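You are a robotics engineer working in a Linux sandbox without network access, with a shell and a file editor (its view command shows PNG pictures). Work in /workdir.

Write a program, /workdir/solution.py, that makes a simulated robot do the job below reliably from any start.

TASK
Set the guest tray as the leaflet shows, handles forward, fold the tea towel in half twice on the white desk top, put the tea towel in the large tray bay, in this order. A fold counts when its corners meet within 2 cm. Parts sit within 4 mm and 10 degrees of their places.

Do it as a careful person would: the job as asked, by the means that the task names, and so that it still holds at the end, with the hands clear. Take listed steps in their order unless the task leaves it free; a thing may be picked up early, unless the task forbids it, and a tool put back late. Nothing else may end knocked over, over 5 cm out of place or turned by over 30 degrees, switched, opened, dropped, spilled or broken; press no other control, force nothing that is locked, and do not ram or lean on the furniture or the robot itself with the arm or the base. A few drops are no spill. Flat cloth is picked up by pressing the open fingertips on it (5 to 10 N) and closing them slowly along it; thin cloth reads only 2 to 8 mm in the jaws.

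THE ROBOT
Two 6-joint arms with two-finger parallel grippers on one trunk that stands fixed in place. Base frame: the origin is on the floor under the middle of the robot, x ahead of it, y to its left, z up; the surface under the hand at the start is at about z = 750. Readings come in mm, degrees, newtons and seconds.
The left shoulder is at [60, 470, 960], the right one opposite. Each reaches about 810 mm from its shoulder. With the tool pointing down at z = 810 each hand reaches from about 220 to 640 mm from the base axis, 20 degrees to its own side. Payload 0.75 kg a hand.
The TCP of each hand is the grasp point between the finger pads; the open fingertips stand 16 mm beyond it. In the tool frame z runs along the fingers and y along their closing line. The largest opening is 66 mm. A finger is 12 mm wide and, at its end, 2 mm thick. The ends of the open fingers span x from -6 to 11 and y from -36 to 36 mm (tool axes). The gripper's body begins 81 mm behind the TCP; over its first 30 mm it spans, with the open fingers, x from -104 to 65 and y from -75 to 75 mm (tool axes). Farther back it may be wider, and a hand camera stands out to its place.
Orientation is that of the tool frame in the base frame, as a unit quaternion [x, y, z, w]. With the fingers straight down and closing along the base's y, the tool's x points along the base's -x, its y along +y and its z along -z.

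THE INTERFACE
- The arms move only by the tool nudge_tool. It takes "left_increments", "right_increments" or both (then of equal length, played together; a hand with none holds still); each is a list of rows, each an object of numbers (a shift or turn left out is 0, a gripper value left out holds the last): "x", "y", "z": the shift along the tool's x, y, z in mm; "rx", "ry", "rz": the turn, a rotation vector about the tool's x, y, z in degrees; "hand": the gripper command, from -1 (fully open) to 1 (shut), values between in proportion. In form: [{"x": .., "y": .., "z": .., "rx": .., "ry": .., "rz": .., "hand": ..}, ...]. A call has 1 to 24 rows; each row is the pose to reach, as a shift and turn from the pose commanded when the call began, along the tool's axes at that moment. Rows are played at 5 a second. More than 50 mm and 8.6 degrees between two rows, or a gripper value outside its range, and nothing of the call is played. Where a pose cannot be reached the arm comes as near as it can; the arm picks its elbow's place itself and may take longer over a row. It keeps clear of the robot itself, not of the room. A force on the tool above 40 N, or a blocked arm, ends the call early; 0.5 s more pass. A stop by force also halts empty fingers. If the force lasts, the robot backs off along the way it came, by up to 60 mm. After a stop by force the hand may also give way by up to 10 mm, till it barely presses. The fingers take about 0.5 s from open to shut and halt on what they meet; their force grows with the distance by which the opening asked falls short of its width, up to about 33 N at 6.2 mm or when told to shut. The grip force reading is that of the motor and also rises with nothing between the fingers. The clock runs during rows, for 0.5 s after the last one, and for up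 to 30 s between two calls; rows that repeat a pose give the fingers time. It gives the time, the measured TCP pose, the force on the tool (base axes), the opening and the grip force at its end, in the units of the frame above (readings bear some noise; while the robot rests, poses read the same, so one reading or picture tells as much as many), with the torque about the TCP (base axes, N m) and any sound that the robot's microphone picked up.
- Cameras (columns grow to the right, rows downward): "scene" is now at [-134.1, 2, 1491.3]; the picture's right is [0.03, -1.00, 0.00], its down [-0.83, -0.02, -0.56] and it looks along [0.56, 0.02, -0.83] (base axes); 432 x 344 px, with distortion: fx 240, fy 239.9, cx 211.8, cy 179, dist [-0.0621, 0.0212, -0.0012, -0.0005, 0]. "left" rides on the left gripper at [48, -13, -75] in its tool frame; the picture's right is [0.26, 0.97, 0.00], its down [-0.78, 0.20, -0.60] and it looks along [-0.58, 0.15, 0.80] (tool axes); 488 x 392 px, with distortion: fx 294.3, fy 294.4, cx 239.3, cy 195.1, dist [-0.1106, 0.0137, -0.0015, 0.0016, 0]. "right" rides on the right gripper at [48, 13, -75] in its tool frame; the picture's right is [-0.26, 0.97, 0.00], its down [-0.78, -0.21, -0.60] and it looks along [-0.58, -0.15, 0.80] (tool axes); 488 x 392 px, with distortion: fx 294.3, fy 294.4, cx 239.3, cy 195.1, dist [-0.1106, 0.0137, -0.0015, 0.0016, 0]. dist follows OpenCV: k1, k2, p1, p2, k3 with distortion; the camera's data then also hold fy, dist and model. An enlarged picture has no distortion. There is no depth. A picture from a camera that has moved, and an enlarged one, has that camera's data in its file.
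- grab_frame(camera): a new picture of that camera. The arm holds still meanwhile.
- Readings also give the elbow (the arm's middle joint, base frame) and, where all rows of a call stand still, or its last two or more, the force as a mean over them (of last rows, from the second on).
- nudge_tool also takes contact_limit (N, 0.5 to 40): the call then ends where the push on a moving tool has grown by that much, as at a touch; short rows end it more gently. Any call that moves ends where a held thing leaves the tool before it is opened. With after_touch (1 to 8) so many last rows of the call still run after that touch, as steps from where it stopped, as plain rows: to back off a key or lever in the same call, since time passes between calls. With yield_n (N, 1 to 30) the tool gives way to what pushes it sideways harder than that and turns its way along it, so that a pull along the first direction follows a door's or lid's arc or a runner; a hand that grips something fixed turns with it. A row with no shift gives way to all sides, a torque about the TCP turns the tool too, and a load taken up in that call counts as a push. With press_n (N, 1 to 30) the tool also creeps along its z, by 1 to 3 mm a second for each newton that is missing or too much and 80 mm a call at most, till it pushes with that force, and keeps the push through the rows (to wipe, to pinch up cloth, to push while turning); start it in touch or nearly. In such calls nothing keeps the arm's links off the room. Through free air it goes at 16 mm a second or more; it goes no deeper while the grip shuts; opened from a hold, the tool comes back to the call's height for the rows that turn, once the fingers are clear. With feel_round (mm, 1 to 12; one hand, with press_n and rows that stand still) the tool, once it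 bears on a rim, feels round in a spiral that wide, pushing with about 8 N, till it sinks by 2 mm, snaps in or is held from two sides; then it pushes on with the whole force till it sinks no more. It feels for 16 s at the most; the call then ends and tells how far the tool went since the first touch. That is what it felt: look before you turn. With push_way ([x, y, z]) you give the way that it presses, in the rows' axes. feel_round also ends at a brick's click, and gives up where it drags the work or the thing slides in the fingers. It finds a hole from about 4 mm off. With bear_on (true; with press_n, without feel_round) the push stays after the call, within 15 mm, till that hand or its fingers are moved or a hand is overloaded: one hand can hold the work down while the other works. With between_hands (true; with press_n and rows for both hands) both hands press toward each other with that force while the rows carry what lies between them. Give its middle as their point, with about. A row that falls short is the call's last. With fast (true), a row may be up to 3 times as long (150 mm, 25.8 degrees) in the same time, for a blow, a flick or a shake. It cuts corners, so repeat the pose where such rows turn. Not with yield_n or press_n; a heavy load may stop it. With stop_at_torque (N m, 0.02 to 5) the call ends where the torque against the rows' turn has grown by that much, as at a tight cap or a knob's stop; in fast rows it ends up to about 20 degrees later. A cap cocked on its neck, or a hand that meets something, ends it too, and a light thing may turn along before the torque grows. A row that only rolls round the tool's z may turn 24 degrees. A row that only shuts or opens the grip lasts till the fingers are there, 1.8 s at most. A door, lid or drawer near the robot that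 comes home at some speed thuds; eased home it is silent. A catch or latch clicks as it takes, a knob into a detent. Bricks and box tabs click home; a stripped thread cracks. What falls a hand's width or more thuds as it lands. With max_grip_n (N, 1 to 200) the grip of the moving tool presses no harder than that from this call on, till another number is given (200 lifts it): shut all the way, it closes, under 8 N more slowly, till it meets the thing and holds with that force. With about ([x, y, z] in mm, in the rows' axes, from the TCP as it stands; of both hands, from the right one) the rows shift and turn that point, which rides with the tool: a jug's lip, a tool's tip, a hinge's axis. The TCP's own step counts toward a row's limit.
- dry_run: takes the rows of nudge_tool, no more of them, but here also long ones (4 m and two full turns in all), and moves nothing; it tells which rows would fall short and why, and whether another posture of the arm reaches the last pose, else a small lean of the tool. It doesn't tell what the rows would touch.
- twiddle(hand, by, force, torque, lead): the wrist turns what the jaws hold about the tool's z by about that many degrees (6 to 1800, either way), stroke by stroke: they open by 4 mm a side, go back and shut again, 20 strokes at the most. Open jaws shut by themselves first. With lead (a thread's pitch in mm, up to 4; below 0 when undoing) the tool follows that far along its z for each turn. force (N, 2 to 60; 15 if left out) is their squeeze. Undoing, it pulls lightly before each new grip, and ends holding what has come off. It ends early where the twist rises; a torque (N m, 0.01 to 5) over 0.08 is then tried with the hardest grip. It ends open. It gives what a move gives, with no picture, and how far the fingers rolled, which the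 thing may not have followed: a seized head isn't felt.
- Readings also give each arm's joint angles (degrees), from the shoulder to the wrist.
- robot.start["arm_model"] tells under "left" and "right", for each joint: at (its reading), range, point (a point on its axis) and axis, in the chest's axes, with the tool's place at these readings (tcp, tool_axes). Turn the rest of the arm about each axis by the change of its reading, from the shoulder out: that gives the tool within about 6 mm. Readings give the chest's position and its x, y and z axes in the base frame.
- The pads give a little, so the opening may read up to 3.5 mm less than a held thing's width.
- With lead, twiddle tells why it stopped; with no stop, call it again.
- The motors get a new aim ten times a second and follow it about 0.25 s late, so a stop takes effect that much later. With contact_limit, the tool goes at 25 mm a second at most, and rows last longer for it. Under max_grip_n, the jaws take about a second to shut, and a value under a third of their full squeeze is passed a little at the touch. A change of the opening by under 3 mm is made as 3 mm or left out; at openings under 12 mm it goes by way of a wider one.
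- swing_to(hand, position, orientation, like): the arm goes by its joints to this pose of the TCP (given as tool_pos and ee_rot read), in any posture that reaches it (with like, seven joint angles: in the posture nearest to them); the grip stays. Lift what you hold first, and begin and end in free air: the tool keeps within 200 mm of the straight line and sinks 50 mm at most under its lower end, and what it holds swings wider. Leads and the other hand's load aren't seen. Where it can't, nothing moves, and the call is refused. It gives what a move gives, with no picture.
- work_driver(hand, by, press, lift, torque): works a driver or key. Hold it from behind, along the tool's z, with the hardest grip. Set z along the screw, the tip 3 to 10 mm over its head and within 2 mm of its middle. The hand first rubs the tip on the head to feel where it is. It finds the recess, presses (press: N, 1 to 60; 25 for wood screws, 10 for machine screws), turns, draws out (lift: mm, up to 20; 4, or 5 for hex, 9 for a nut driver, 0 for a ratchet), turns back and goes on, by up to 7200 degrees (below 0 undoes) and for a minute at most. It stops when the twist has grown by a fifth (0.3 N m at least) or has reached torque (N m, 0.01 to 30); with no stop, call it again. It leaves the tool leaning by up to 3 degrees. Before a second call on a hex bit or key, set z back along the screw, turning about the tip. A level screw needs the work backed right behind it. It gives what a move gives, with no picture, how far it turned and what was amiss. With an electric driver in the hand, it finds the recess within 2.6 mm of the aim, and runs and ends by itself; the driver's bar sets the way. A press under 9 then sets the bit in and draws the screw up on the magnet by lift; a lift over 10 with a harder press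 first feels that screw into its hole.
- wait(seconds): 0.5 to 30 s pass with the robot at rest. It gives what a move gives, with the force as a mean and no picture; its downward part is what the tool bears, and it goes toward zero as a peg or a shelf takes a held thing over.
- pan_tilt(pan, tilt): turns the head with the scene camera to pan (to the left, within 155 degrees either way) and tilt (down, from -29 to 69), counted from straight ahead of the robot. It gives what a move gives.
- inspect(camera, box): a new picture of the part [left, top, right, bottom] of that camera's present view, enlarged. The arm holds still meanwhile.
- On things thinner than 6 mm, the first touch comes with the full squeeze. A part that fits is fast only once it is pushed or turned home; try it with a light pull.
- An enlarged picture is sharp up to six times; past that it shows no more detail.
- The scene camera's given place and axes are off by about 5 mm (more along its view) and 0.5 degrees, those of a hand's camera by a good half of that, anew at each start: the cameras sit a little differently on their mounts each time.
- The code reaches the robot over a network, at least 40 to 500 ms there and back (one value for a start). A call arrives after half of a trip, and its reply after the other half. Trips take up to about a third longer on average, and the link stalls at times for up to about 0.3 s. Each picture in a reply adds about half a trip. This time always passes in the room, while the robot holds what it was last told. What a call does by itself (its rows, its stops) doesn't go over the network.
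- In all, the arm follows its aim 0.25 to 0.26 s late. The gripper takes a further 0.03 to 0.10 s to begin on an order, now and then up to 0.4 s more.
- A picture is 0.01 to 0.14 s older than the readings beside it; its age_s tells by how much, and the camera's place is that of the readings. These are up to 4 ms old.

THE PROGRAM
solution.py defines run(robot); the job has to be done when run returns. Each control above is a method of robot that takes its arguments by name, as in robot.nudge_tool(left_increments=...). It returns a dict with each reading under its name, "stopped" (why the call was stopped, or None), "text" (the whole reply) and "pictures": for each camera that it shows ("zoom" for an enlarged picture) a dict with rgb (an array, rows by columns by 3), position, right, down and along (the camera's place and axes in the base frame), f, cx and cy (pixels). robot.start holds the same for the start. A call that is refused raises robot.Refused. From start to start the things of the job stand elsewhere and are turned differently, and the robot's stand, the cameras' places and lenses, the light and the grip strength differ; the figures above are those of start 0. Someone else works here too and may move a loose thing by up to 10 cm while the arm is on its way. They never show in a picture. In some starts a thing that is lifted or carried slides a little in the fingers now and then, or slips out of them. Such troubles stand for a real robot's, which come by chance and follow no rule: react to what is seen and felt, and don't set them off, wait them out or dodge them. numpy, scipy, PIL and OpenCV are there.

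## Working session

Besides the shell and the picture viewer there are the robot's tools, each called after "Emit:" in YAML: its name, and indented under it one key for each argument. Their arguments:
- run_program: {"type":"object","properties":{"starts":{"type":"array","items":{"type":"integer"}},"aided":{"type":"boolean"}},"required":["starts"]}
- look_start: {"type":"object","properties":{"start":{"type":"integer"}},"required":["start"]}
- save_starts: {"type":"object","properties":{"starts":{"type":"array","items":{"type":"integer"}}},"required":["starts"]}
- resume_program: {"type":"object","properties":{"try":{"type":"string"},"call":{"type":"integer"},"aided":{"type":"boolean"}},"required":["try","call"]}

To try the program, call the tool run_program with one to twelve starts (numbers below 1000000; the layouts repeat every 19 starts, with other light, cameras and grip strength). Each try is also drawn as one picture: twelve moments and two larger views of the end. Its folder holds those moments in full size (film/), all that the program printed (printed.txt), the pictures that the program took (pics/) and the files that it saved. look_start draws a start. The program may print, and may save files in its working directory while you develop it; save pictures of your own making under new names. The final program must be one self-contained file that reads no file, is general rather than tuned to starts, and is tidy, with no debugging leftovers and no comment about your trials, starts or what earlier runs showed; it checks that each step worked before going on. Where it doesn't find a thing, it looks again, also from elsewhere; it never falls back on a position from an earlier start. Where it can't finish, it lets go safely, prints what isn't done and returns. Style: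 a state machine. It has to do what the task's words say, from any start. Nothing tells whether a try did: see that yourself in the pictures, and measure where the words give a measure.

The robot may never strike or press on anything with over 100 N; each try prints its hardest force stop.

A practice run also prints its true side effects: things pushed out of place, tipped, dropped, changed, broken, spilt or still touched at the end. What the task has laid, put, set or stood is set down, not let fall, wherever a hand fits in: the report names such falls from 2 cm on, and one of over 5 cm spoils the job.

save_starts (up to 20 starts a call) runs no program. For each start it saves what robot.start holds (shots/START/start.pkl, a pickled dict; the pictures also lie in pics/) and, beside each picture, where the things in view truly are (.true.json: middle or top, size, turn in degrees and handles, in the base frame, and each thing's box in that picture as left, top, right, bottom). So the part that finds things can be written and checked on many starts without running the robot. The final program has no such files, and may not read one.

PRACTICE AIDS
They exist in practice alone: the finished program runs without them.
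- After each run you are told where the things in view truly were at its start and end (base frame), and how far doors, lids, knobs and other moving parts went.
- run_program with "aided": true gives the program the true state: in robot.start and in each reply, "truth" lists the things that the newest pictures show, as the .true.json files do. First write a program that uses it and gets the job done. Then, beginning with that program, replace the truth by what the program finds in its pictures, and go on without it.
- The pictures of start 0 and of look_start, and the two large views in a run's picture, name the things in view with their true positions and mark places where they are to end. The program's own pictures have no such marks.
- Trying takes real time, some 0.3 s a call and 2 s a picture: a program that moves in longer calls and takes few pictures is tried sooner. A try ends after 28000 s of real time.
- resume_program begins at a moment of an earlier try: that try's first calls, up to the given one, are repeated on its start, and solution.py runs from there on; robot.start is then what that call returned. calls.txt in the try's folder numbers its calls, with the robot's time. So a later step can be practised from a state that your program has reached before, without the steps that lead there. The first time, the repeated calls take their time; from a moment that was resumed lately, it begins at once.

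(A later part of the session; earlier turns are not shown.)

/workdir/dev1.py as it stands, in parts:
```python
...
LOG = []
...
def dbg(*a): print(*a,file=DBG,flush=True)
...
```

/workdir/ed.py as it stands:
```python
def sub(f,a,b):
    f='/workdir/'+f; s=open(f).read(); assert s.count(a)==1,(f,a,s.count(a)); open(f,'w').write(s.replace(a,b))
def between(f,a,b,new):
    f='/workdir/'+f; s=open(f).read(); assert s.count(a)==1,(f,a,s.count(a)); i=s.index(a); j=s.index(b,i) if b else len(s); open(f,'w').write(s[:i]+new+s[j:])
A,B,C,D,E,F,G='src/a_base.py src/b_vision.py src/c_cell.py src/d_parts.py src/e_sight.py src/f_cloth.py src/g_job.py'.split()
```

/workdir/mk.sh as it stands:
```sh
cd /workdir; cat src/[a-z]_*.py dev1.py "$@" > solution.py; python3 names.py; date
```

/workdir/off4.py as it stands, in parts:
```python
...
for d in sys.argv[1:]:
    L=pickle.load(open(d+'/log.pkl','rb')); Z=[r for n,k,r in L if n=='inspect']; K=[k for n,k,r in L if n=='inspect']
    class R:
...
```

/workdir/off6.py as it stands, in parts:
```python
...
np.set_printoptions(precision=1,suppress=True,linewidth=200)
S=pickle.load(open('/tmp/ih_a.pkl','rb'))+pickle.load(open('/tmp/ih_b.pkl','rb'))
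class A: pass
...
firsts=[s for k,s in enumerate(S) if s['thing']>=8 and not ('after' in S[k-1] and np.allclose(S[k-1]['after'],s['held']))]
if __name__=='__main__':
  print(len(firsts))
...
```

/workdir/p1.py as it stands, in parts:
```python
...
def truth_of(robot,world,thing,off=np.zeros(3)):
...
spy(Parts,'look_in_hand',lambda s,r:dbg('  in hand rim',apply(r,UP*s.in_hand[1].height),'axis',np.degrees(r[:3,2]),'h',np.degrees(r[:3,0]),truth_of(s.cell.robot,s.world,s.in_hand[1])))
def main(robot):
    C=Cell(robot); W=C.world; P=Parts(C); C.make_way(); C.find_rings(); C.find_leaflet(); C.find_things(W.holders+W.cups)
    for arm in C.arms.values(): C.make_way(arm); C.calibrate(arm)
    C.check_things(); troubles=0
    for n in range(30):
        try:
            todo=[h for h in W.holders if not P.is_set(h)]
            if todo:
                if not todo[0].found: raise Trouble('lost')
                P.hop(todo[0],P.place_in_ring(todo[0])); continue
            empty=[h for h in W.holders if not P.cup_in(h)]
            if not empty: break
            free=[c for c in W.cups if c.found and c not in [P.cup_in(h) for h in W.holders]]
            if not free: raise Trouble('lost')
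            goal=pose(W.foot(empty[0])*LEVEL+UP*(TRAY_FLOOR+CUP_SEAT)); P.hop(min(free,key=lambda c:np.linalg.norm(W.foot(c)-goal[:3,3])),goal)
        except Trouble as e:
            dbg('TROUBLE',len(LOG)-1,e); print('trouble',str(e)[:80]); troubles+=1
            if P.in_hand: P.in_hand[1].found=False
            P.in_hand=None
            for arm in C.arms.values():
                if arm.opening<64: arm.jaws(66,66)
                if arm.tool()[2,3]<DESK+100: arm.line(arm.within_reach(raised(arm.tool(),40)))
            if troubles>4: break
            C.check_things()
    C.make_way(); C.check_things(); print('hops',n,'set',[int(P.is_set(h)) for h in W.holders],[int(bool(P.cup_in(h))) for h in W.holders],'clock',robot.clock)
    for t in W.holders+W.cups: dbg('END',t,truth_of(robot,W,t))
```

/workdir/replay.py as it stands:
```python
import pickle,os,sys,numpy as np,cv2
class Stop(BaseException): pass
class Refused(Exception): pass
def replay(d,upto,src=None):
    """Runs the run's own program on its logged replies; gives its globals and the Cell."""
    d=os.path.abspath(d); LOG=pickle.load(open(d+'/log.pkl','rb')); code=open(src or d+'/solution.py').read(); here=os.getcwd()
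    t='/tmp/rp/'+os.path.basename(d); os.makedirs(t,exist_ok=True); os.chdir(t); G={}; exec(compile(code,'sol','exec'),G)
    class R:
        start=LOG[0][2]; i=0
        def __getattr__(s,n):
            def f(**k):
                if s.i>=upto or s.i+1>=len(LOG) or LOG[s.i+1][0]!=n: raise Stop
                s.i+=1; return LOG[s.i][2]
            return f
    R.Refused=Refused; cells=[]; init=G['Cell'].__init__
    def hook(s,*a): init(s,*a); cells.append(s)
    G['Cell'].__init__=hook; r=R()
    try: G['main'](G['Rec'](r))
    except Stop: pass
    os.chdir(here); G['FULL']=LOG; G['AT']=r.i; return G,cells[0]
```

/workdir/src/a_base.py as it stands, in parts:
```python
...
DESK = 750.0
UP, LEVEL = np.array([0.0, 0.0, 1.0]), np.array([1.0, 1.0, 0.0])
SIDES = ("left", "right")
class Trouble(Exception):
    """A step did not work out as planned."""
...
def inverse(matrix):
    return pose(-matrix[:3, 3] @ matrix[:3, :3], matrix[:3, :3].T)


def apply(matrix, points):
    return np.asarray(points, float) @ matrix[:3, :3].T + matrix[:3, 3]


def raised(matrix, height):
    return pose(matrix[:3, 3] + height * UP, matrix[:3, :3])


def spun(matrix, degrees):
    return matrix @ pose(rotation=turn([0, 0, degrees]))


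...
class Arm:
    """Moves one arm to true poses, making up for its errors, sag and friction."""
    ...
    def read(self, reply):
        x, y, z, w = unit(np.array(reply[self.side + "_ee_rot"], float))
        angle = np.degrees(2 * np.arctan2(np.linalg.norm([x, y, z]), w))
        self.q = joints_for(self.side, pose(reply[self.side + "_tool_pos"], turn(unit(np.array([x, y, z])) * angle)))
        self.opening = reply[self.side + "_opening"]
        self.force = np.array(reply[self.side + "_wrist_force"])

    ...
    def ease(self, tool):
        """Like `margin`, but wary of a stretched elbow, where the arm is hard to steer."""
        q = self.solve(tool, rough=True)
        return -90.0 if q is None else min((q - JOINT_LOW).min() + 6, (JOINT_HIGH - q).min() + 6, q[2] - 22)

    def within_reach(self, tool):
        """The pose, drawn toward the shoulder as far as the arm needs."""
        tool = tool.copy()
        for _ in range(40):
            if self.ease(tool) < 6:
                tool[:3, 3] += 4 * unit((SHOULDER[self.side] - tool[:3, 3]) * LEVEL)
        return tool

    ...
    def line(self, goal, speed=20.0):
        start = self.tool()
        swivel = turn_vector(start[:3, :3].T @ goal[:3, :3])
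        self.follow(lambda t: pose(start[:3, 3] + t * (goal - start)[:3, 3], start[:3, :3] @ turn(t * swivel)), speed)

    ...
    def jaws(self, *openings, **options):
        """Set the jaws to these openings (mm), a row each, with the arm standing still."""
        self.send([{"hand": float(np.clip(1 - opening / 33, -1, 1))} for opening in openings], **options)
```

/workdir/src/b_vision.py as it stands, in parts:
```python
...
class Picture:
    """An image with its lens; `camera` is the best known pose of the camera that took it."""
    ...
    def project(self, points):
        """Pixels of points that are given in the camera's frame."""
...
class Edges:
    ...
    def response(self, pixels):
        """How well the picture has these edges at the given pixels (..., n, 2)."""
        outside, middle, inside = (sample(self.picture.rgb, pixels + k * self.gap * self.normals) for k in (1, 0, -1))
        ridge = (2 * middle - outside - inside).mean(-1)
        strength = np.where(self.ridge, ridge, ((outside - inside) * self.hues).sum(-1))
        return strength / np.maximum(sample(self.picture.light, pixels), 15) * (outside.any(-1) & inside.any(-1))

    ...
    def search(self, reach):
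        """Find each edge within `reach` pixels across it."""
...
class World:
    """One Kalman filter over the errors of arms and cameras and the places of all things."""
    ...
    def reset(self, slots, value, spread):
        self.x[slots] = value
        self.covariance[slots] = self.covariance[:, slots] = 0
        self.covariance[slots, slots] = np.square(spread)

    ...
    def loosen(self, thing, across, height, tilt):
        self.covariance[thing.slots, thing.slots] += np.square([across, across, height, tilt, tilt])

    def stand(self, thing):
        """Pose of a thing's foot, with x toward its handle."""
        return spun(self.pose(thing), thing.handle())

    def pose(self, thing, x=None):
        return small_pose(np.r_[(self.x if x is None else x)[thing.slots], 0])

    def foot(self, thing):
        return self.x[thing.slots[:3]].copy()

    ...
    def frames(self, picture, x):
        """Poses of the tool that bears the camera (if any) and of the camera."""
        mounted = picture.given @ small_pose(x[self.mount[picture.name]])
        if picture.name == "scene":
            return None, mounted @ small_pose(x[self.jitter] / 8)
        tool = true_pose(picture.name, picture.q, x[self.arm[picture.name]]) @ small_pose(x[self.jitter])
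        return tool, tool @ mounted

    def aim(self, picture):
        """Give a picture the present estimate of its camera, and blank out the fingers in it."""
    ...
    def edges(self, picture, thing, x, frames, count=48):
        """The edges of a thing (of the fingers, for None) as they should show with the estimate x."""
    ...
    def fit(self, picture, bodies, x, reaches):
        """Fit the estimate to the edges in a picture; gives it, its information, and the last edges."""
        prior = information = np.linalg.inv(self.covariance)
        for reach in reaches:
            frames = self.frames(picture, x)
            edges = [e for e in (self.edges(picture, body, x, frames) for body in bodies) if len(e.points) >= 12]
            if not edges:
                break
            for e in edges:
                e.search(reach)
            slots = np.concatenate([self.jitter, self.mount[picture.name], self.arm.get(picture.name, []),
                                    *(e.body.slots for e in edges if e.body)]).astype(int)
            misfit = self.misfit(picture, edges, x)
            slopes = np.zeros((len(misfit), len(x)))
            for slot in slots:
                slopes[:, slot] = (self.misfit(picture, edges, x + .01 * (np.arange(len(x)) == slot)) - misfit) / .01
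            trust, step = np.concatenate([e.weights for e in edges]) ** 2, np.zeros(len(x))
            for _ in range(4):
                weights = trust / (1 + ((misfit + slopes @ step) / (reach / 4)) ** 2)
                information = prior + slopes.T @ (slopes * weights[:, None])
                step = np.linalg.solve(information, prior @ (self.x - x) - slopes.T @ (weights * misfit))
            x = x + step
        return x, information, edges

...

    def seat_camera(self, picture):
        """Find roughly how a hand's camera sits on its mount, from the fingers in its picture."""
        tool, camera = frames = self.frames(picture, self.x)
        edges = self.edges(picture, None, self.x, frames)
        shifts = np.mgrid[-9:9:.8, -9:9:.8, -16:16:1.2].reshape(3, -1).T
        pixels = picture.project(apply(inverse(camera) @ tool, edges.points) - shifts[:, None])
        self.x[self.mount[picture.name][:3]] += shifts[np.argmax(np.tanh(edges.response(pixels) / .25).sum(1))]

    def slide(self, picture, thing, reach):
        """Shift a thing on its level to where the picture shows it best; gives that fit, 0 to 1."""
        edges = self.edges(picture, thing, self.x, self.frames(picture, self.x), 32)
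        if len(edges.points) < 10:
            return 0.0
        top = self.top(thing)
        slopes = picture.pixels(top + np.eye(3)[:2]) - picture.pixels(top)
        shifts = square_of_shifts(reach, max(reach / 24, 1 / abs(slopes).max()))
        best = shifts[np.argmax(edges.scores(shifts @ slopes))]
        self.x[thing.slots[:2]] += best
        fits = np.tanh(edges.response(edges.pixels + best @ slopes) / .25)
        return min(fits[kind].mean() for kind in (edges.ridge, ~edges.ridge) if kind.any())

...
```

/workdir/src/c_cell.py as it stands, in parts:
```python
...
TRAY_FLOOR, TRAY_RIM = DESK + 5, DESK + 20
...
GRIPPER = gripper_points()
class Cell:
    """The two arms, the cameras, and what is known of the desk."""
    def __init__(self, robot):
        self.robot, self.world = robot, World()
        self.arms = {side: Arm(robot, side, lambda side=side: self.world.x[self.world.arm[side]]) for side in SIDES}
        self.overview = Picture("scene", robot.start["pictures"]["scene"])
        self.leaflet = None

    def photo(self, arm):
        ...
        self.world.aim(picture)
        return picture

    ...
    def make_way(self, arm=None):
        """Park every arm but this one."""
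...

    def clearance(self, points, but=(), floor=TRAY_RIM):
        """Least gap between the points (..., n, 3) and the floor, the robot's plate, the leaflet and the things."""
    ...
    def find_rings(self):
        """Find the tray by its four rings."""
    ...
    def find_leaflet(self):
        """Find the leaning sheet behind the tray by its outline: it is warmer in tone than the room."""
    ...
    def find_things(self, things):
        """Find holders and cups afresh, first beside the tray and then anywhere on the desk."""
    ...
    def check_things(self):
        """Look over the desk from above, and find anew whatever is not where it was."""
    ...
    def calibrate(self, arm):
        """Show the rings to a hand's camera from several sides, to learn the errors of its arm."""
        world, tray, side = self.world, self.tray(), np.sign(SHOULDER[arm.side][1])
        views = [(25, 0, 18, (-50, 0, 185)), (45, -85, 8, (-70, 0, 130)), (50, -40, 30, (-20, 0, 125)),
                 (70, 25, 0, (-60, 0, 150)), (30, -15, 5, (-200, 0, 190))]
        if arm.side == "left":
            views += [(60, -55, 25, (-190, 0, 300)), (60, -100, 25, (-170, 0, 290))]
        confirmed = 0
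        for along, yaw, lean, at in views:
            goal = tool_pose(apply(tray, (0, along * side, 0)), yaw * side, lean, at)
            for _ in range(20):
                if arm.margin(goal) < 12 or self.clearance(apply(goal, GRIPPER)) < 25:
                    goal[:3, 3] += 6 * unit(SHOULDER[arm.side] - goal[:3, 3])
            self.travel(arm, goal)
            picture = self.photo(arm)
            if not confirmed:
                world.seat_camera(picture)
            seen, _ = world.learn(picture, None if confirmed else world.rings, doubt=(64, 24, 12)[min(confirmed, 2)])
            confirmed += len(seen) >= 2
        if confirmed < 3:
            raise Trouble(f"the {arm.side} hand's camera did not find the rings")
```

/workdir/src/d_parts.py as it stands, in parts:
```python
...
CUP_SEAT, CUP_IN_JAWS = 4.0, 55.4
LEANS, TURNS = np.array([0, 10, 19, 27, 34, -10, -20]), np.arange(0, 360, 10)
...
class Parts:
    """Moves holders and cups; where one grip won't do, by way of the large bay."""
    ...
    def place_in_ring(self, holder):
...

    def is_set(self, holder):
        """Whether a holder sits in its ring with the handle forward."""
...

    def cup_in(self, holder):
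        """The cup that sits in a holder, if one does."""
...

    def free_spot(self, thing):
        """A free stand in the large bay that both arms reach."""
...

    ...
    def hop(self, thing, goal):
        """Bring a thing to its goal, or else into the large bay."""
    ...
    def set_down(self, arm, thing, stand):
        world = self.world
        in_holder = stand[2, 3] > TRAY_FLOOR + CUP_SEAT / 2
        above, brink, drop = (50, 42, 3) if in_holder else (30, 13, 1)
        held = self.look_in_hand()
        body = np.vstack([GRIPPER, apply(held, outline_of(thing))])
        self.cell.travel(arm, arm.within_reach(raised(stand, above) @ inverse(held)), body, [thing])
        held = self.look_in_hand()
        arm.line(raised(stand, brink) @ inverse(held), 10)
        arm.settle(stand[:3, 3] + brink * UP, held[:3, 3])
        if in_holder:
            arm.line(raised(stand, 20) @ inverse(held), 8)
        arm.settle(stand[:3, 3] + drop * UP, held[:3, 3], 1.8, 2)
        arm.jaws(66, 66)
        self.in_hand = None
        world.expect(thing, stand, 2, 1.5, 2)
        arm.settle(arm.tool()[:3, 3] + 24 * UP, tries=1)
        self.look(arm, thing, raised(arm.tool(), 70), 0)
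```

```bash
cd /workdir && cat > an23.py <<'EOF'
import sys,numpy as np,cv2
from replay import replay
tiles=[]
for spec in sys.argv[1:]:
    d,call=spec.split(':'); call=int(call)
    G,C=replay('runs/'+d,call); L=G['FULL']; W=C.world
    i=max(k for k in range(call+1) if L[k][0]=='grab_frame'); side=L[i][1]['camera']
    arm=C.arms[side]; q=arm.q
    j=max(k for k in range(i) if side+'_tool_pos' in L[k][2]); arm.read(L[j][2])
    P=G['Picture'](side,L[i][2]['pictures'][side],arm); W.aim(P)
    im=L[i][2]['pictures'][side]['rgb'].astype(float); im=np.clip(im/np.percentile(im,97)*240,0,255).astype(np.uint8)
    im=cv2.resize(im,None,fx=1.6,fy=1.6,interpolation=cv2.INTER_CUBIC)
    for t in W.things+[None]:
        if t is None or t.found:
            e=W.edges(P,t,W.x,W.frames(P,W.x))
            if len(e.points)>3:
                e.search(2)
                for p,w,o in zip(e.pixels,e.weights,e.offsets): cv2.circle(im,tuple(int(v) for v in p*1.6+.3),2,(0,255,255) if w>0 and abs(o)<1.2 else (255,0,255),-1)
    cv2.putText(im,spec,(10,610),0,.7,(255,255,0),2); tiles.append(im)
tiles+=[tiles[0]*0]*(len(tiles)%2)
cv2.imwrite('v/a.png',np.vstack([np.hstack(tiles[k:k+2]) for k in range(0,len(tiles),2)])[...,::-1])
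EOF
OMP_NUM_THREADS=1 python3 an23.py 026_start3:136 026_start7:56 026_start7:111 026_start16:95
```

```text
trouble the green holder is not where it was
trouble the red holder is not where it was
trouble the red holder is not where it was
trouble the yellow holder is not where it was
```

View /workdir/v/a.png

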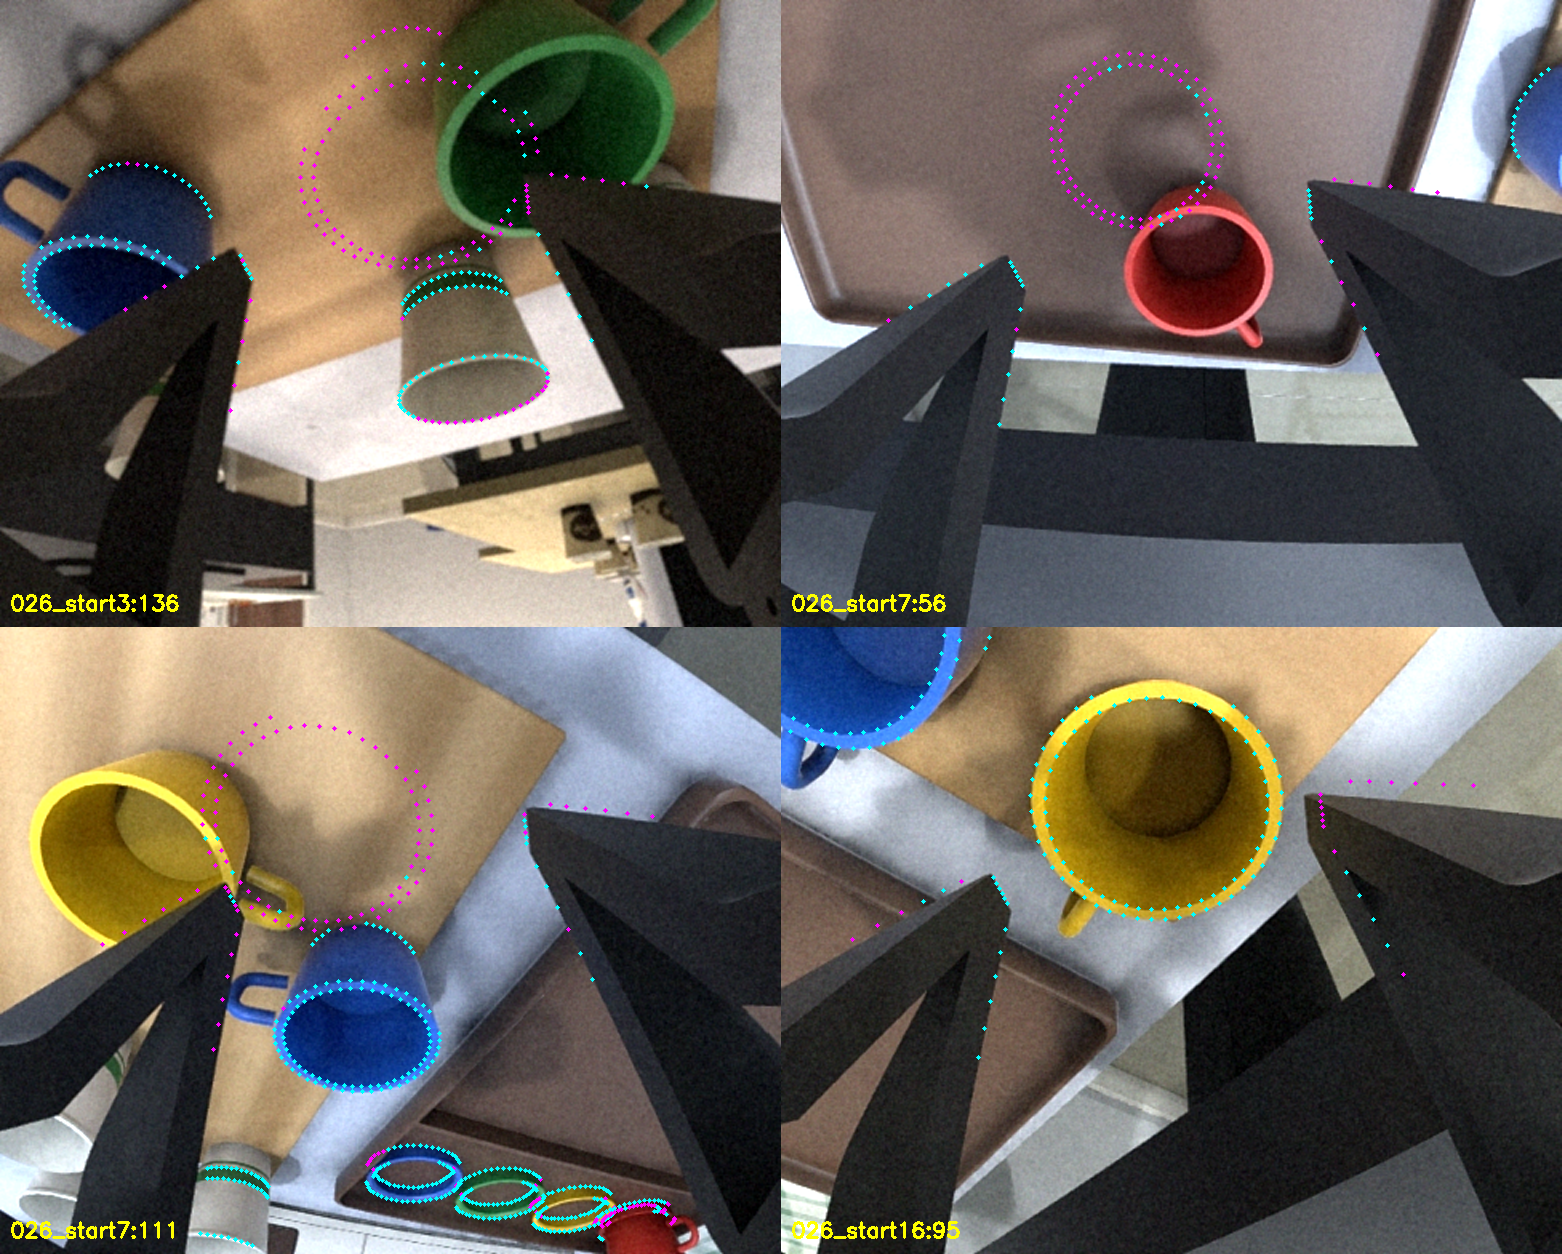

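```bash
cd /workdir && cat > an24.py <<'EOF'
exec(open('off6.py').read().split("S=pickle")[0])
S=pickle.load(open('/tmp/ih_a.pkl','rb'))+pickle.load(open('/tmp/ih_b.pkl','rb'))
class A: pass
def pics(d,side):
    L=pickle.load(open(d+'/log.pkl','rb')); out=[]; a=A(); a.side=side; Arm.read(a,L[0][2]); out.append(Picture(side,L[0][2]['pictures'][side],a))
    for n,k,r in L[1:]:
        if side+'_tool_pos' in r: Arm.read(a,r)
        if n=='grab_frame' and k['camera']==side and a.opening>64: out.append(Picture(side,r['pictures'][side],a))
    return out
shifts=np.mgrid[-9:9:.6,-9:9:.6,-16:16:1.].reshape(3,-1).T
def scores(P):
    W=World(); tool,camera=fr=W.frames(P,W.x); e=W.edges(P,None,W.x,fr)
    return np.tanh(e.response(P.project(apply(inverse(camera)@tool,e.points)-shifts[:,None]))/.25).mean(1)
if __name__=='__main__':
  for d in sorted({s['run'] for s in S}):
    x=[s for s in S if s['run']==d][-1]['x']; W=World()
    for side in SIDES:
        Ps=pics(d,side)[:10]; sc=np.array([scores(P) for P in Ps])
        print(d[5:],side,'filter',x[W.mount[side]],'all',shifts[sc.sum(0).argmax()],round(sc.mean(0).max(),2),'first',shifts[sc[1].argmax()],'start+first',shifts[sc[:2].sum(0).argmax()])
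EOF
OMP_NUM_THREADS=1 python3 an24.py
```

```text
026_start0 left filter [-2.4  1.5  3.7 -0.1 -0.2  0.2] all [-2.4  1.8  4. ] 0.7 first [-3.   1.2  4. ] start+first [-3.   1.8  4. ]
026_start0 right filter [ 1.6 -1.  -1.1 -0.1 -0.1  0.2] all [ 1.8 -0.6 -1. ] 0.57 first [ 1.2 -0.6 -1. ] start+first [ 1.2 -0.6 -1. ]
026_start1 left filter [ 0.4  0.1  2.5  0.2 -0.1  0. ] all [ 0.6 -0.6  3. ] 0.68 first [ 0.  -0.6  3. ] start+first [ 0.  -0.6  3. ]
026_start1 right filter [-1.6 -0.8  2.6  0.3  0.2  0.1] all [-1.2 -1.2  2. ] 0.74 first [-1.2 -1.2  2. ] start+first [-1.2 -1.2  2. ]
026_start11 left filter [-1.5 -0.4 -6.  -0.5  0.1  0.3] all [-1.2  0.6 -6. ] 0.65 first [-1.8  0.  -5. ] start+first [-1.8  0.  -5. ]
026_start11 right filter [-0.7 -0.1  4.6  0.  -0.1  0.2] all [-1.2  0.   5. ] 0.51 first [-1.2 -0.6  5. ] start+first [-1.2 -0.6  5. ]
026_start12 left filter [-1.  -2.6  2.8  0.2  0.4  0.1] all [ 0. -3.  3.] 0.71 first [-0.6 -3.   3. ] start+first [-0.6 -3.   3. ]
026_start12 right filter [-0.4  1.7 -0.9 -0.2  0.3  0.1] all [0.  1.8 0. ] 0.61 first [ 0.   1.8 -1. ] start+first [ 0.   1.8 -1. ]
026_start14 left filter [ 1.7  2.5 -2.8  0.3 -0.   0. ] all [ 1.8  1.8 -2. ] 0.67 first [ 1.2  1.8 -2. ] start+first [ 1.2  1.8 -2. ]
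026_start14 right filter [-0.4  1.1  5.6 -0.1  0.   0.3] all [-0.6  1.2  6. ] 0.64 first [-0.6  1.2  5. ] start+first [-0.6  1.2  6. ]
026_start16 left filter [-1.4  0.1 -1.6 -0.  -0.3 -0.3] all [-1.8  0.  -1. ] 0.74 first [-1.8  0.  -2. ] start+first [-1.8  0.  -1. ]
026_start16 right filter [0.6 1.4 9.6 0.9 0.2 0.5] all [3. 0. 5.] 0.51 first [2.4 0.  6. ] start+first [3.  0.6 6. ]
026_start3 left filter [ 1.6  1.   6.8  0.1  0.1 -0. ] all [1.8 0.6 7. ] 0.72 first [1.8 1.2 7. ] start+first [1.8 0.6 7. ]
026_start3 right filter [ 0.3  1.  -3.7 -0.2 -0.   0.1] all [ 0.   1.2 -3. ] 0.68 first [ 0.   0.6 -3. ] start+first [ 0.   1.2 -4. ]
026_start4 left filter [ 0.8 -2.1  1.1  0.1  0.2  0.1] all [ 1.2 -2.4  1. ] 0.74 first [ 1.2 -2.4  2. ] start+first [ 1.2 -1.8  1. ]
026_start4 right filter [ 0.7  1.8  9.4 -0.   0.1  0. ] all [1.2 1.8 9. ] 0.7 first [0.6 2.4 9. ] start+first [0.6 1.8 9. ]
026_start6 left filter [-1.1  2.9  5.3 -0.1  0.1 -0. ] all [-0.6  3.   6. ] 0.7 first [-1.2  3.   5. ] start+first [-1.2  3.   6. ]
026_start6 right filter [-1.3 -0.8  1.8 -0.   0.1  0.1] all [-1.2 -0.6  2. ] 0.67 first [-1.2 -0.6  2. ] start+first [-1.2 -0.6  2. ]
026_start7 left filter [ 1.8 -2.5  3.6 -0.1 -0.1 -0.1] all [ 1.8 -2.4  4. ] 0.58 first [ 1.8 -2.4  4. ] start+first [ 1.8 -1.8  3. ]
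026_start7 right filter [ 1.1 -1.   0.2  0.1  0.  -0.1] all [ 1.2 -1.2  0. ] 0.72 first [ 1.2 -1.2  1. ] start+first [ 1.2 -1.2  1. ]
026_start8 left filter [ 2.  -1.6 -7.6  0.   0.2 -0.3] all [ 2.4 -1.8 -7. ] 0.7 first [ 2.4 -1.8 -7. ] start+first [ 3.  -1.8 -7. ]
026_start8 right filter [-2.8  0.   3.8 -0.  -0.   0.1] all [-3.  0.  4.] 0.6 first [-3.   0.6  3. ] start+first [-3.   0.6  3. ]
026_start9 left filter [-2.4  3.  -1.2  0.3  0.3 -0. ] all [-1.8  2.4 -2. ] 0.66 first [-1.8  2.4 -1. ] start+first [-1.8  3.  -2. ]
026_start9 right filter [-0.7  0.8 -2.1  0.3 -0.2  0.2] all [-0.6  0.6 -2. ] 0.54 first [-1.2  0.6 -2. ] start+first [-1.2  0.6 -2. ]
```

```bash
cd /workdir && head -75 runs/026_start16/dbg.txt | cut -c1-150 | grep -v -E "settle|jaws" | tail -48; for d in runs/026_*; do echo -n "$d "; grep learn $d/dbg.txt | head -60 | awk '{print $NF}' | sort -n | tail -3 | xargs; done
```

```text
   learn 19 left 6 missed [] jump [ 0.  -0.1 -0.2] [ 0.1 -0.3 -0.1] jit 0.7
   learn 21 left 12 missed [] jump [1.8 0.3 0.5] [ 0.1 -0.3  0.1] jit 0.9
   learn 25 right 4 missed [] jump [-4.9  2.8 -5.2] [0.5 0.5 2.1] jit 0.1
   learn 27 right 4 missed [] jump [ 4.8 -4.1  0.8] [ 0.6  0.  -0.2] jit 0.6
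   learn 29 right 3 missed [] jump [7.9 0.7 1.2] [-0.4  0.4  0.2] jit 0.8
   learn 31 right 7 missed [] jump [-0.8  1.8 -0.3] [ 0.3 -0.  -0.3] jit 3.4
   learn 33 right 8 missed [] jump [ 1.5 -1.9 -1.9] [ 0.4 -0.5  0.3] jit 2.5
   learn 36 scene 4 missed [] jump [0. 0. 0.] [0. 0. 0.] jit 1.4
   learn 37 scene 8 missed [] jump [0. 0. 0.] [0. 0. 0.] jit 0.5
 plan red holder [ 457.6 -191.6  754.2] 92 cost 4.4 right lean 0 turn 50 to [344.7   4.1 755. ] 151
   learn 40 right 5 missed [] jump [ 3.4 -3.  -0.4] [ 0.1  0.4 -0.1] jit 4.6
  look red holder est-true [ 5.8  3.6 -1.2] handle 0 tilt true 0 est [-0. -0.] z 756.0 votes 18.0
 plan red holder [ 456.2 -188.9  754.8] 92 cost 4.4 right lean 0 turn 50 to [344.    3.9 755. ] 151
   learn 43 right 4 missed [] jump [ 2.1 -1.   0. ] [0.2 0.2 0.2] jit 4.1
  look red holder est-true [ 5.1  3.2 -1. ] handle 0 tilt true 0 est [-0.5 -0.5] z 756.0 votes 22.5
   learn 51 right 4 missed [] jump [ 1.5 -0.3  0. ] [0.1 0.1 0.1] jit 2.7
  in hand rim [-1.7 -3.5 -2.1] axis [  1.7  -0.6 -57.3] h [-37.2 -43.6  -0.6] est-true [ 3.5  4.7 -1.8] handle -0 tilt true 0 est [0.4 1.7] z 784.0 vo
   learn 53 right 1 missed [] jump [ 0.2 -0.1  0. ] [-0.  0. -0.] jit 0.0
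  in hand rim [-1.6 -4.1 -1.9] axis [  1.9  -0.6 -57.3] h [-36.6 -44.1  -0.7] est-true [-4.6  2.4 -3.9] handle -0 tilt true 2 est [-0.3  0.2] z 790.0 
   learn 61 right 1 missed [] jump [-2.5  0.1 -0.5] [ 0.1 -0.1 -0. ] jit 0.4
  look red holder est-true [-3.1  2.1 -2.9] handle 0 tilt true 0 est [-0.3 -0.9] z 755.0 votes 6.2
 plan red holder [346.1   5.  752.1] 151 cost 0.7 left lean 0 turn -0 to [511.7 145.  755. ] -179
   learn 66 left 1 missed [] jump [-3.8  3.2  1.2] [ 0.  -0.1  0.2] jit 2.3
  look red holder est-true [-1.8  1.9 -2.5] handle 0 tilt true 0 est [ 0.1 -0.5] z 755.0 votes 12.2
 plan red holder [347.4   4.8 752.5] 151 cost 0.7 left lean 0 turn -0 to [511.7 145.  755. ] -179
   learn 69 left 1 missed [] jump [-0.2  0.1  0.2] [ 0.  0. -0.] jit 0.3
  look red holder est-true [-1.   2.  -1.1] handle 0 tilt true 0 est [ 0.  -0.2] z 755.0 votes 16.0
   learn 75 left 1 missed [] jump [ 0.3 -0.  -0. ] [-0.  0.  0.] jit 0.0
  in hand rim [ 0.3  0.6 -1.2] axis [  2.4   0.1 -57.2] h [-57.2  -0.1  -2.4] est-true [-4.1  3.  -2.6] handle 0 tilt true 0 est [1.7 1.8] z 783.0 vot
   learn 77 left 4 missed [] jump [ 0.6 -0.1  0. ] [-0.   0.1 -0.2] jit 2.7
  in hand rim [-0.2  0.8 -0.8] axis [  2.7   0.2 -57.2] h [-57.2  -0.6  -2.7] est-true [-0.8  0.9 -0.6] handle -0 tilt true 2 est [0.2 0.6] z 780.0 vo
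   learn 84 left 4 missed [] jump [ 0.5 -0.3  0. ] [-0.   0.1 -0. ] jit 1.1
  look red holder est-true [0.7 2.1 8.6] handle 0 tilt true 12 est [ 0.3 -1.5] z 748.0 votes 6.2
 plan yellow holder [ 287.7 -196.4  753.4] 92 cost 5.4 right lean 0 turn 50 to [340.2   2.3 755. ] 150
   learn 89 right 2 missed [] jump [1.2 0.6 0.5] [-0.   0.2  0.1] jit 2.2
  look yellow holder est-true [ 0.7  1.8 -1.8] handle 0 tilt true 0 est [-0. -0.] z 756.0 votes 15.4
 plan yellow holder [ 287.1 -195.7  754.2] 92 cost 5.3 right lean 0 turn 50 to [340.1   2.4 755. ] 150
   learn 92 right 2 missed [] jump [ 1.  -0.3 -0. ] [-0.   0.1  0.1] jit 2.3
  look yellow holder est-true [ 0.6  1.  -1. ] handle 0 tilt true 0 est [-0.8 -0.5] z 756.0 votes 18.9
TROUBLE 96 the right arm was stopped: stopped in row 6 (right hand): the force on the tool passed its limit at 44 N (the readings are from after the s
   learn 100 scene 5 missed [] jump [0. 0. 0.] [0. 0. 0.] jit 1.1
   learn 101 scene 7 missed [] jump [0. 0. 0.] [0. 0. 0.] jit 1.0
 plan red holder [514.8 145.5 758.8] -179 cost 0.7 left lean 0 turn -10 to [508.1 143.9 755. ] -179
   learn 104 left 4 missed [] jump [ 0.5 -0.3 -0. ] [-0.   0.   0.1] jit 1.2
  look red holder est-true [ 4.1  3.3 11.1] handle 0 tilt true 12 est [  2.4 -10.8] z 748.0 votes 10.0
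 plan red holder [514.6 145.5 759.1] -179 cost 0.7 left lean 0 turn -10 to [508.1 143.9 755. ] -179
   learn 107 left 3 missed [] jump [ 0.2 -0.4  0.2] [ 0.1 -0.  -0. ] jit 1.1
  look red holder est-true [ 4.5  3.4 11.8] handle 0 tilt true 12 est [  2.6 -12.5] z 748.0 votes 12.2
runs/026_start0 1.4 1.5 1.7
runs/026_start1 1.4 1.5 2.1
runs/026_start11 1.5 1.7 2.4
runs/026_start12 1.6 1.6 1.8
runs/026_start14 1.3 1.4 2.5
runs/026_start16 4.0 4.1 4.6
runs/026_start3 1.7 1.8 1.9
runs/026_start4 1.4 1.5 1.9
runs/026_start6 1.4 1.4 1.5
runs/026_start7 1.5 1.7 1.7
runs/026_start8 1.3 1.4 2.0
runs/026_start9 1.5 1.6 1.6
```

```bash
cd /workdir && python3 - <<'EOF'
import pickle
L=pickle.load(open('runs/026_start16/log.pkl','rb'))
last={}
for i,(n,k,r) in enumerate(L[:60]):
    for t in r.get('truth') or []:
        if 'cup' in t['name'] and 'holder' not in t['name']: continue
        key=t['name']; v=(t.get('centre') or t.get('top'),t.get('yaw'))
        if key in last and last[key]!=v: print(i,n,key,last[key],v)
        last[key]=v
EOF
OMP_NUM_THREADS=1 python3 an23.py 026_start16:25 026_start16:27 026_start16:29 026_start16:31
```

```text
48 nudge_tool red cup holder ([450.0, -182.0, 776.0], -178.0) ([451.0, -181.0, 776.0], -178.0)
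49 nudge_tool red cup holder ([451.0, -181.0, 776.0], -178.0) ([453.0, -178.0, 776.0], -179.0)
50 nudge_tool red cup holder ([453.0, -178.0, 776.0], -179.0) ([453.0, -178.0, 805.0], -178.0)
52 nudge_tool red cup holder ([453.0, -178.0, 805.0], -178.0) ([338.0, 6.0, 811.0], -120.0)
54 nudge_tool red cup holder ([338.0, 6.0, 811.0], -120.0) ([340.0, 7.0, 791.0], -119.0)
55 nudge_tool red cup holder ([340.0, 7.0, 791.0], -119.0) ([340.0, 8.0, 793.0], -119.0)
56 nudge_tool red cup holder ([340.0, 8.0, 793.0], -119.0) ([340.0, 7.0, 793.0], -119.0)
57 nudge_tool red cup holder ([340.0, 7.0, 793.0], -119.0) ([340.0, 8.0, 779.0], -119.0)
58 nudge_tool red cup holder ([340.0, 8.0, 779.0], -119.0) ([340.0, 8.0, 775.0], -119.0)
```

View /workdir/v/a.png

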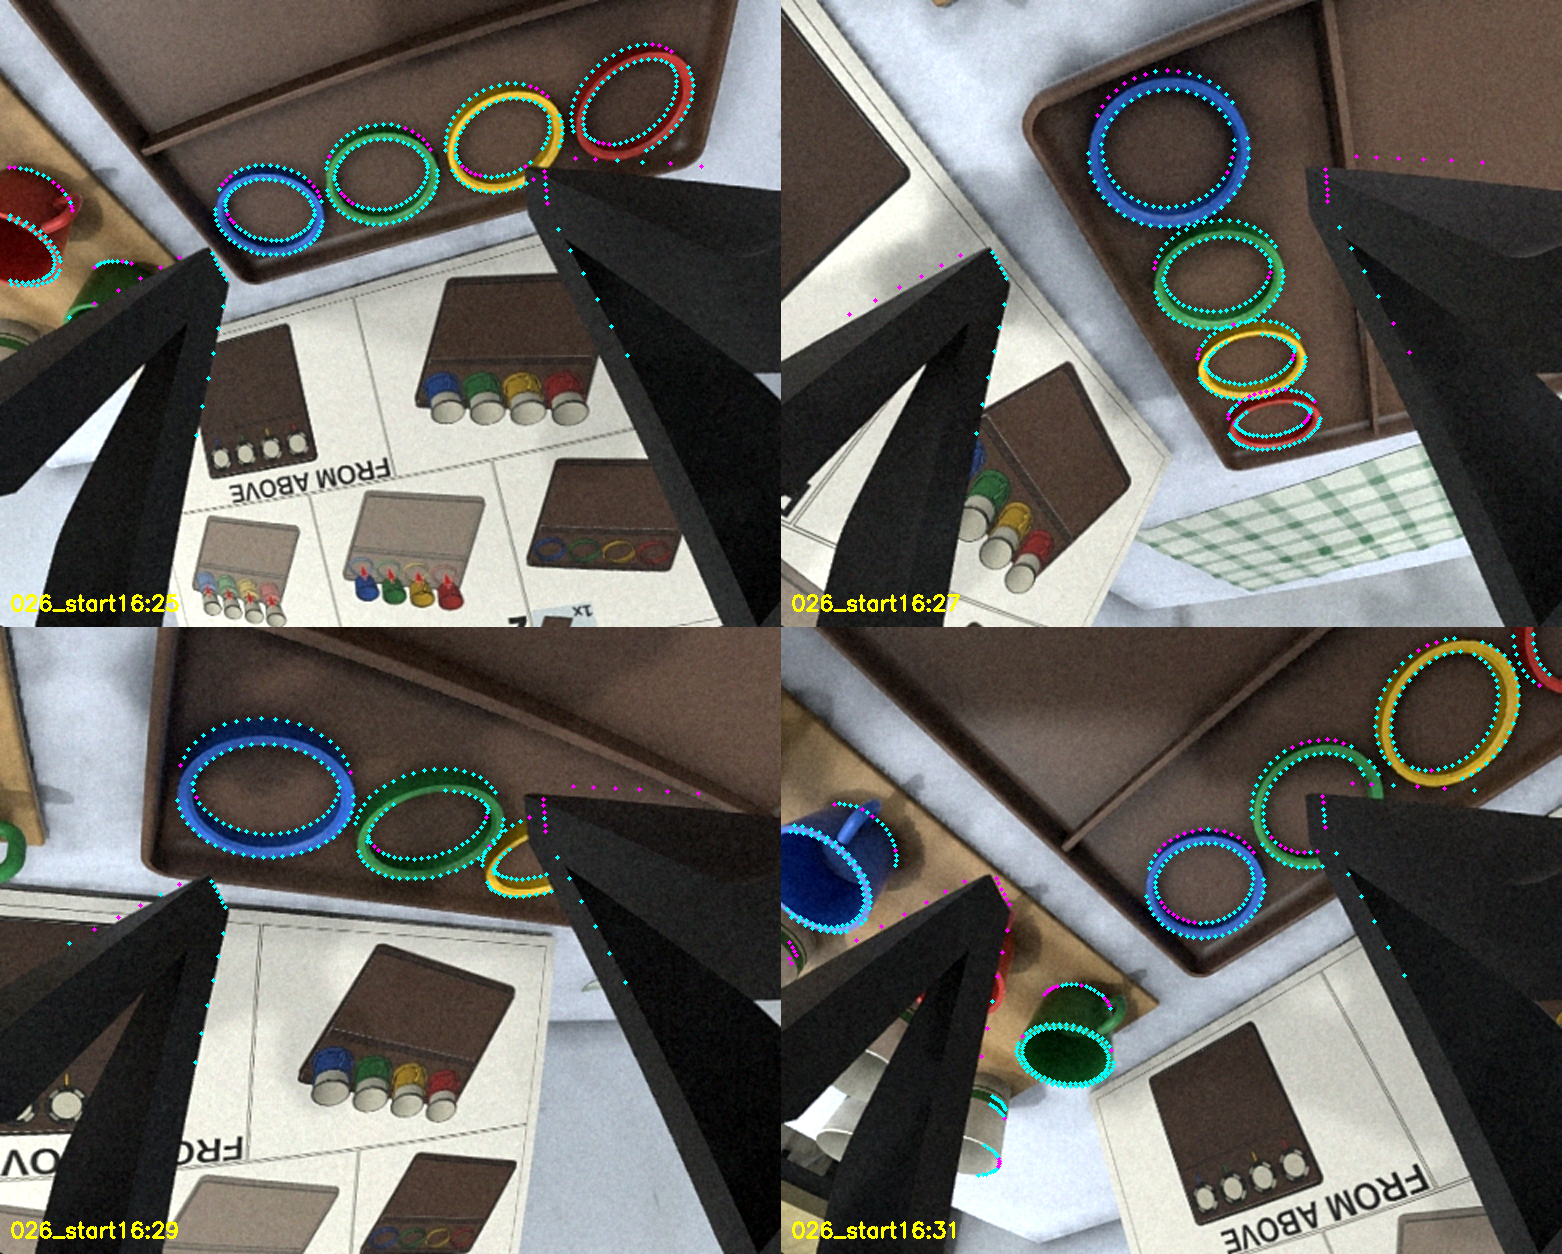

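```bash
cd /workdir && python3 - <<'EOF'
import pickle,numpy as np,cv2
L=pickle.load(open('runs/026_start12/log.pkl','rb'))
last=None
for i,(n,k,r) in enumerate(L):
    for t in r.get('truth') or []:
        if t['name']=='yellow cup holder':
            v=(t['centre'],t['yaw'],t['tilt'],t['foot_top_z'])
            if v!=last and i>90: print(i,n,v,r.get('right_opening'),r.get('clock'))
            last=v
print(L[98][2]['text'][:600]); print(len(L[98][1]['right_increments']))
for i in (99,100,101,102,103,104,105): print(i,L[i][0],list(L[i][2].get('pictures',{})))
EOF
ls runs/026_start12; cat runs/026_start12/printed.txt | head -20
```

```text
93 nudge_tool ([272.0, -193.0, 776.0], -180.0, 1, [756.0, 797.0]) 53.1 185.2
94 nudge_tool ([271.0, -193.0, 806.0], -180.0, 1, [786.0, 827.0]) 53.1 187.2
96 nudge_tool ([341.0, -1.0, 809.0], -122.0, 3, [787.0, 831.0]) 53.1 191.0
98 nudge_tool ([325.0, -9.0, 776.0], -117.0, 84, [728.0, 824.0]) 0.3 194.4
212 nudge_tool ([304.0, -1.0, 776.0], -111.0, 84, [728.0, 824.0]) 46.1 405.9
214 nudge_tool ([302.0, -1.0, 776.0], -110.0, 84, [728.0, 824.0]) 46.1 408.0
217 nudge_tool ([301.0, -1.0, 776.0], -110.0, 84, [728.0, 824.0]) 46.1 412.7
clock: 194.4
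left_tool_pos: [300.7, 536.1, 1010.9]
left_ee_rot: [-0.057, 0.998, 0.027, -0.008]
left_wrist_force: [2.0, 0.4, 0.9]
left_moment: [0.02, 0.07, -0.02]
left_opening: 66.1
left_finger_force: 0.1
left_joint angles: [-12.9, -19.6, 0.0, 119.6, -3.2, 80.4, -5.8]
left_elbow: [17.1, 460.0, 1263.1]
right_tool_pos: [353.6, -8.9, 807.8]
right_ee_rot: [0.986, 0.165, 0.018, 0.006]
right_wrist_force: [1.6, 2.7, 0.2]
right_moment: [-0.01, -0.02, 0.01]
right_opening: 0.3
right_finger_force: 0.0
right_joint angles: [58.3, 48.3, 0.0, 62.8, -2.2, 68.1, -139.9]
right_elbow: [199.0, -245.9, 1114.9]
righ
6
99 nudge_tool []
100 nudge_tool []
101 nudge_tool []
102 nudge_tool []
103 inspect ['zoom']
104 inspect ['zoom']
105 inspect ['zoom']
calls.txt
dbg.txt
film
film.png
log.pkl
pics
printed.txt
solution.py
trouble the right arm was stopped: stopped in row 6 (right hand): the held thing left th
trouble the yellow holder is not where it was
trouble no grip was found for the yellow holder
trouble the handle of the yellow holder is not where it seemed
trouble the white cup is not where it was
hops 10 set [1, 1, 1, 1] [0, 0, 0, 0] clock 489.9
real 389 cpu 29
```

```bash
cd /workdir && python3 - <<'EOF'
from ed import *
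between(B,"    def seat_camera(self, picture):","    def slide(",'''    def seat_camera(self, pictures):
        """Find how a hand's camera sits on its mount, from the fingers in some of its pictures."""
        shifts, scores = np.mgrid[-9:9:.7, -9:9:.7, -17:17:1.].reshape(3, -1).T, 0
        for picture in pictures:
            tool, camera = frames = self.frames(picture, self.x)
            edges = self.edges(picture, None, self.x, frames)
            pixels = picture.project(apply(inverse(camera) @ tool, edges.points) - shifts[:, None])
            scores += np.tanh(edges.response(pixels) / .25).sum(1)
        self.reset(self.mount[pictures[0].name][:3], shifts[np.argmax(scores)], [.6, .6, 1])

''')
sub(B,"                e.search(reach)\n","                e.search(reach if e.body else min(reach, 3))\n")
sub(C,"""        confirmed = 0
        for along,""","""        confirmed = 0
        for along,""")
sub(C,"""            if not confirmed:
                world.seat_camera(picture)
""","")
sub(C,"""        self.leaflet = None
""","""        self.first_sights = {side: Picture(side, robot.start["pictures"][side], self.arms[side]) for side in SIDES}
        self.leaflet = None
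""")
sub(C,"""        views = [(25, 0, 18""","""        world.seat_camera([self.first_sights[arm.side], self.photo(arm)])
        views = [(25, 0, 18""")
sub(D,"""        arm.jaws(66, 66)
        self.in_hand = None
""","""        arm.jaws(66, 66)
        self.in_hand = None
        for holder in world.holders:
            if np.linalg.norm(world.foot(holder) - stand[:3, 3]) < 20:
                world.loosen(holder, .7, .5, 1)
                holder.handle_votes *= .3
""")
open('/workdir/'+D,'a').write('''
    def put_aside(self):
        """Set the thing in hand down in the large bay, turned as it suits the arm."""
        arm, thing, held = self.in_hand
        spot = self.free_spot(thing)
        arm.line(arm.within_reach(raised(arm.tool(), 30)), 10)

        def comfort(stand):
            tool = stand @ inverse(held)
            return min(arm.ease(raised(tool, 20)), self.cell.clearance(apply(tool, GRIPPER), [thing], DESK - 20))

        self.set_down(arm, thing, max((spun(spot, spin) for spin in TURNS), key=comfort))
''')
open('/workdir/'+G,'w').write('''

# --------------------------------------------------------- the state machine

MOST_TROUBLES = 14


class Job:
    """Each state does one step, and names the state that comes next."""

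    def __init__(self, robot):
        self.robot, self.cell = robot, Cell(robot)
        self.world, self.parts = self.cell.world, Parts(self.cell)
        self.troubles = 0

    def survey(self):
        cell = self.cell
        cell.make_way()
        cell.find_rings()
        cell.find_leaflet()
        cell.find_things(self.world.holders + self.world.cups)
        for arm in cell.arms.values():
            cell.make_way(arm)
            cell.calibrate(arm)
        return self.check_tray

    def check_tray(self):
        parts, holders = self.parts, self.world.holders
        self.cell.check_things()
        for thing in holders + self.world.cups:
            if not thing.found:
                raise Trouble(f"the {thing} is not to be seen")
        if not all(map(parts.is_set, holders)):
            return self.set_holder
        return None if all(map(parts.cup_in, holders)) else self.set_cup

    def set_holder(self):
        parts = self.parts
        for holder in self.world.holders:
            if not parts.is_set(holder):
                cup = parts.cup_in(holder)
                parts.hop(cup or holder, parts.free_spot(cup) if cup else parts.place_in_ring(holder))
                return self.set_holder
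        return self.check_tray

    def set_cup(self):
        parts, world = self.parts, self.world
        placed = [parts.cup_in(holder) for holder in world.holders]
        if all(placed) or not all(map(parts.is_set, world.holders)):
            return self.check_tray
        seat = world.foot(world.holders[placed.index(None)]) * LEVEL + (TRAY_FLOOR + CUP_SEAT) * UP
        free = [cup for cup in world.cups if cup not in placed]
        parts.hop(min(free, key=lambda cup: np.linalg.norm(world.foot(cup) - seat)), pose(seat))
        return self.set_cup

    def let_go(self):
        """Put down whatever a hand holds, and lift both hands clear."""
        parts = self.parts
        if parts.in_hand:
            arm, thing, _ = parts.in_hand
            try:
                if arm.opening > 30:
                    parts.put_aside()
            except Trouble:
                pass
            thing.found, parts.in_hand = False, None
        for arm in self.cell.arms.values():
            if arm.opening < 64:
                arm.jaws(66, 66)
            if arm.tool()[2, 3] < DESK + 110:
                arm.line(arm.within_reach(raised(arm.tool(), 45)), 12)

    def run(self):
        state = self.survey
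        while state:
            try:
                state = state()
            except Trouble as trouble:
                print(f"{state.__name__}: {trouble}")
                self.troubles += 1
                self.let_go()
                state = self.check_tray if self.troubles < 6 else None
''')
s=open('p1.py').read()
s=s[:s.index('def main')]+'''_print=print
def print(*a): dbg('TROUBLE',len(LOG)-1,*a); _print(*[str(v)[:110] for v in a])
def main(robot):
    J=Job(robot); J.run(); W=J.world; P=J.parts
    print('set',[int(P.is_set(h)) for h in W.holders],[int(bool(P.cup_in(h))) for h in W.holders],'clock',robot.clock)
    for t in W.holders+W.cups: dbg('END',t,truth_of(robot,W,t))
'''
open('p1.py','w').write(s)
EOF
sh mk.sh p1.py; cat mock.py | head -50
```

```text
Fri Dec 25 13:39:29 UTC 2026
import sys,os,pickle,runpy,numpy as np,traceback
from scipy.spatial.transform import Rotation as Ro
LOGF=os.environ.get('LOGF','/workdir/runs/011_start20/log.pkl'); LOG=pickle.load(open(LOGF,'rb'))
class Refused(Exception): pass
class Mock:
    Refused=Refused
    def __init__(s):
        s.start=LOG[0][2]; s.state={k:v for k,v in s.start.items() if k!='pictures'}; s.n=0
    def nudge_tool(s,**k):
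        s.n+=1
        for side in('left','right'):
            rows=k.get(side+'_increments')
            if not rows: continue
            assert len(rows)<=24
            p,R=np.array(s.state[side+'_tool_pos']),Ro.from_quat(s.state[side+'_ee_rot']); lp,lr=np.zeros(3),Ro.identity(); m=3 if k.get('fast') else 1
            for r in rows:
                d=np.array([r.get(a,0) for a in 'xyz']); q=Ro.from_rotvec(np.radians([r.get(a,0) for a in('rx','ry','rz')]))
                if np.linalg.norm(d-lp)>50*m or np.degrees((lr.inv()*q).magnitude())>8.6*m: raise Refused(f'row too far {d-lp} {np.degrees((lr.inv()*q).as_rotvec())}')
                lp,lr=d,q; s.state['clock']+=.2
                if 'hand' in r: s.state[side+'_opening']=max(2.1,33*(1-r['hand']))
            s.state[side+'_tool_pos']=(p+R.apply(lp)).tolist(); s.state[side+'_ee_rot']=(R*lr).as_quat().tolist()
        s.state['clock']+=.7
        return dict(s.state,stopped=None,pictures={})
    def inspect(s,**k): return [r for n,_,r in LOG if n=='inspect'][-1]
    def grab_frame(s,camera): return dict(pictures={camera:s.start['pictures'][camera]})
    def wait(s,seconds): return dict(s.state,stopped=None,pictures={})
for n in sys.argv[1:]:
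    d=f'/tmp/mock/start{n}'; os.makedirs(d,exist_ok=True); os.chdir(d); os.environ['MOCK']='1'; m=Mock()
    try: runpy.run_path('/workdir/solution.py')['run'](m); print(n,'ok',m.n,round(m.state['clock']))
    except Exception: print(n,traceback.format_exc(limit=-3))
```

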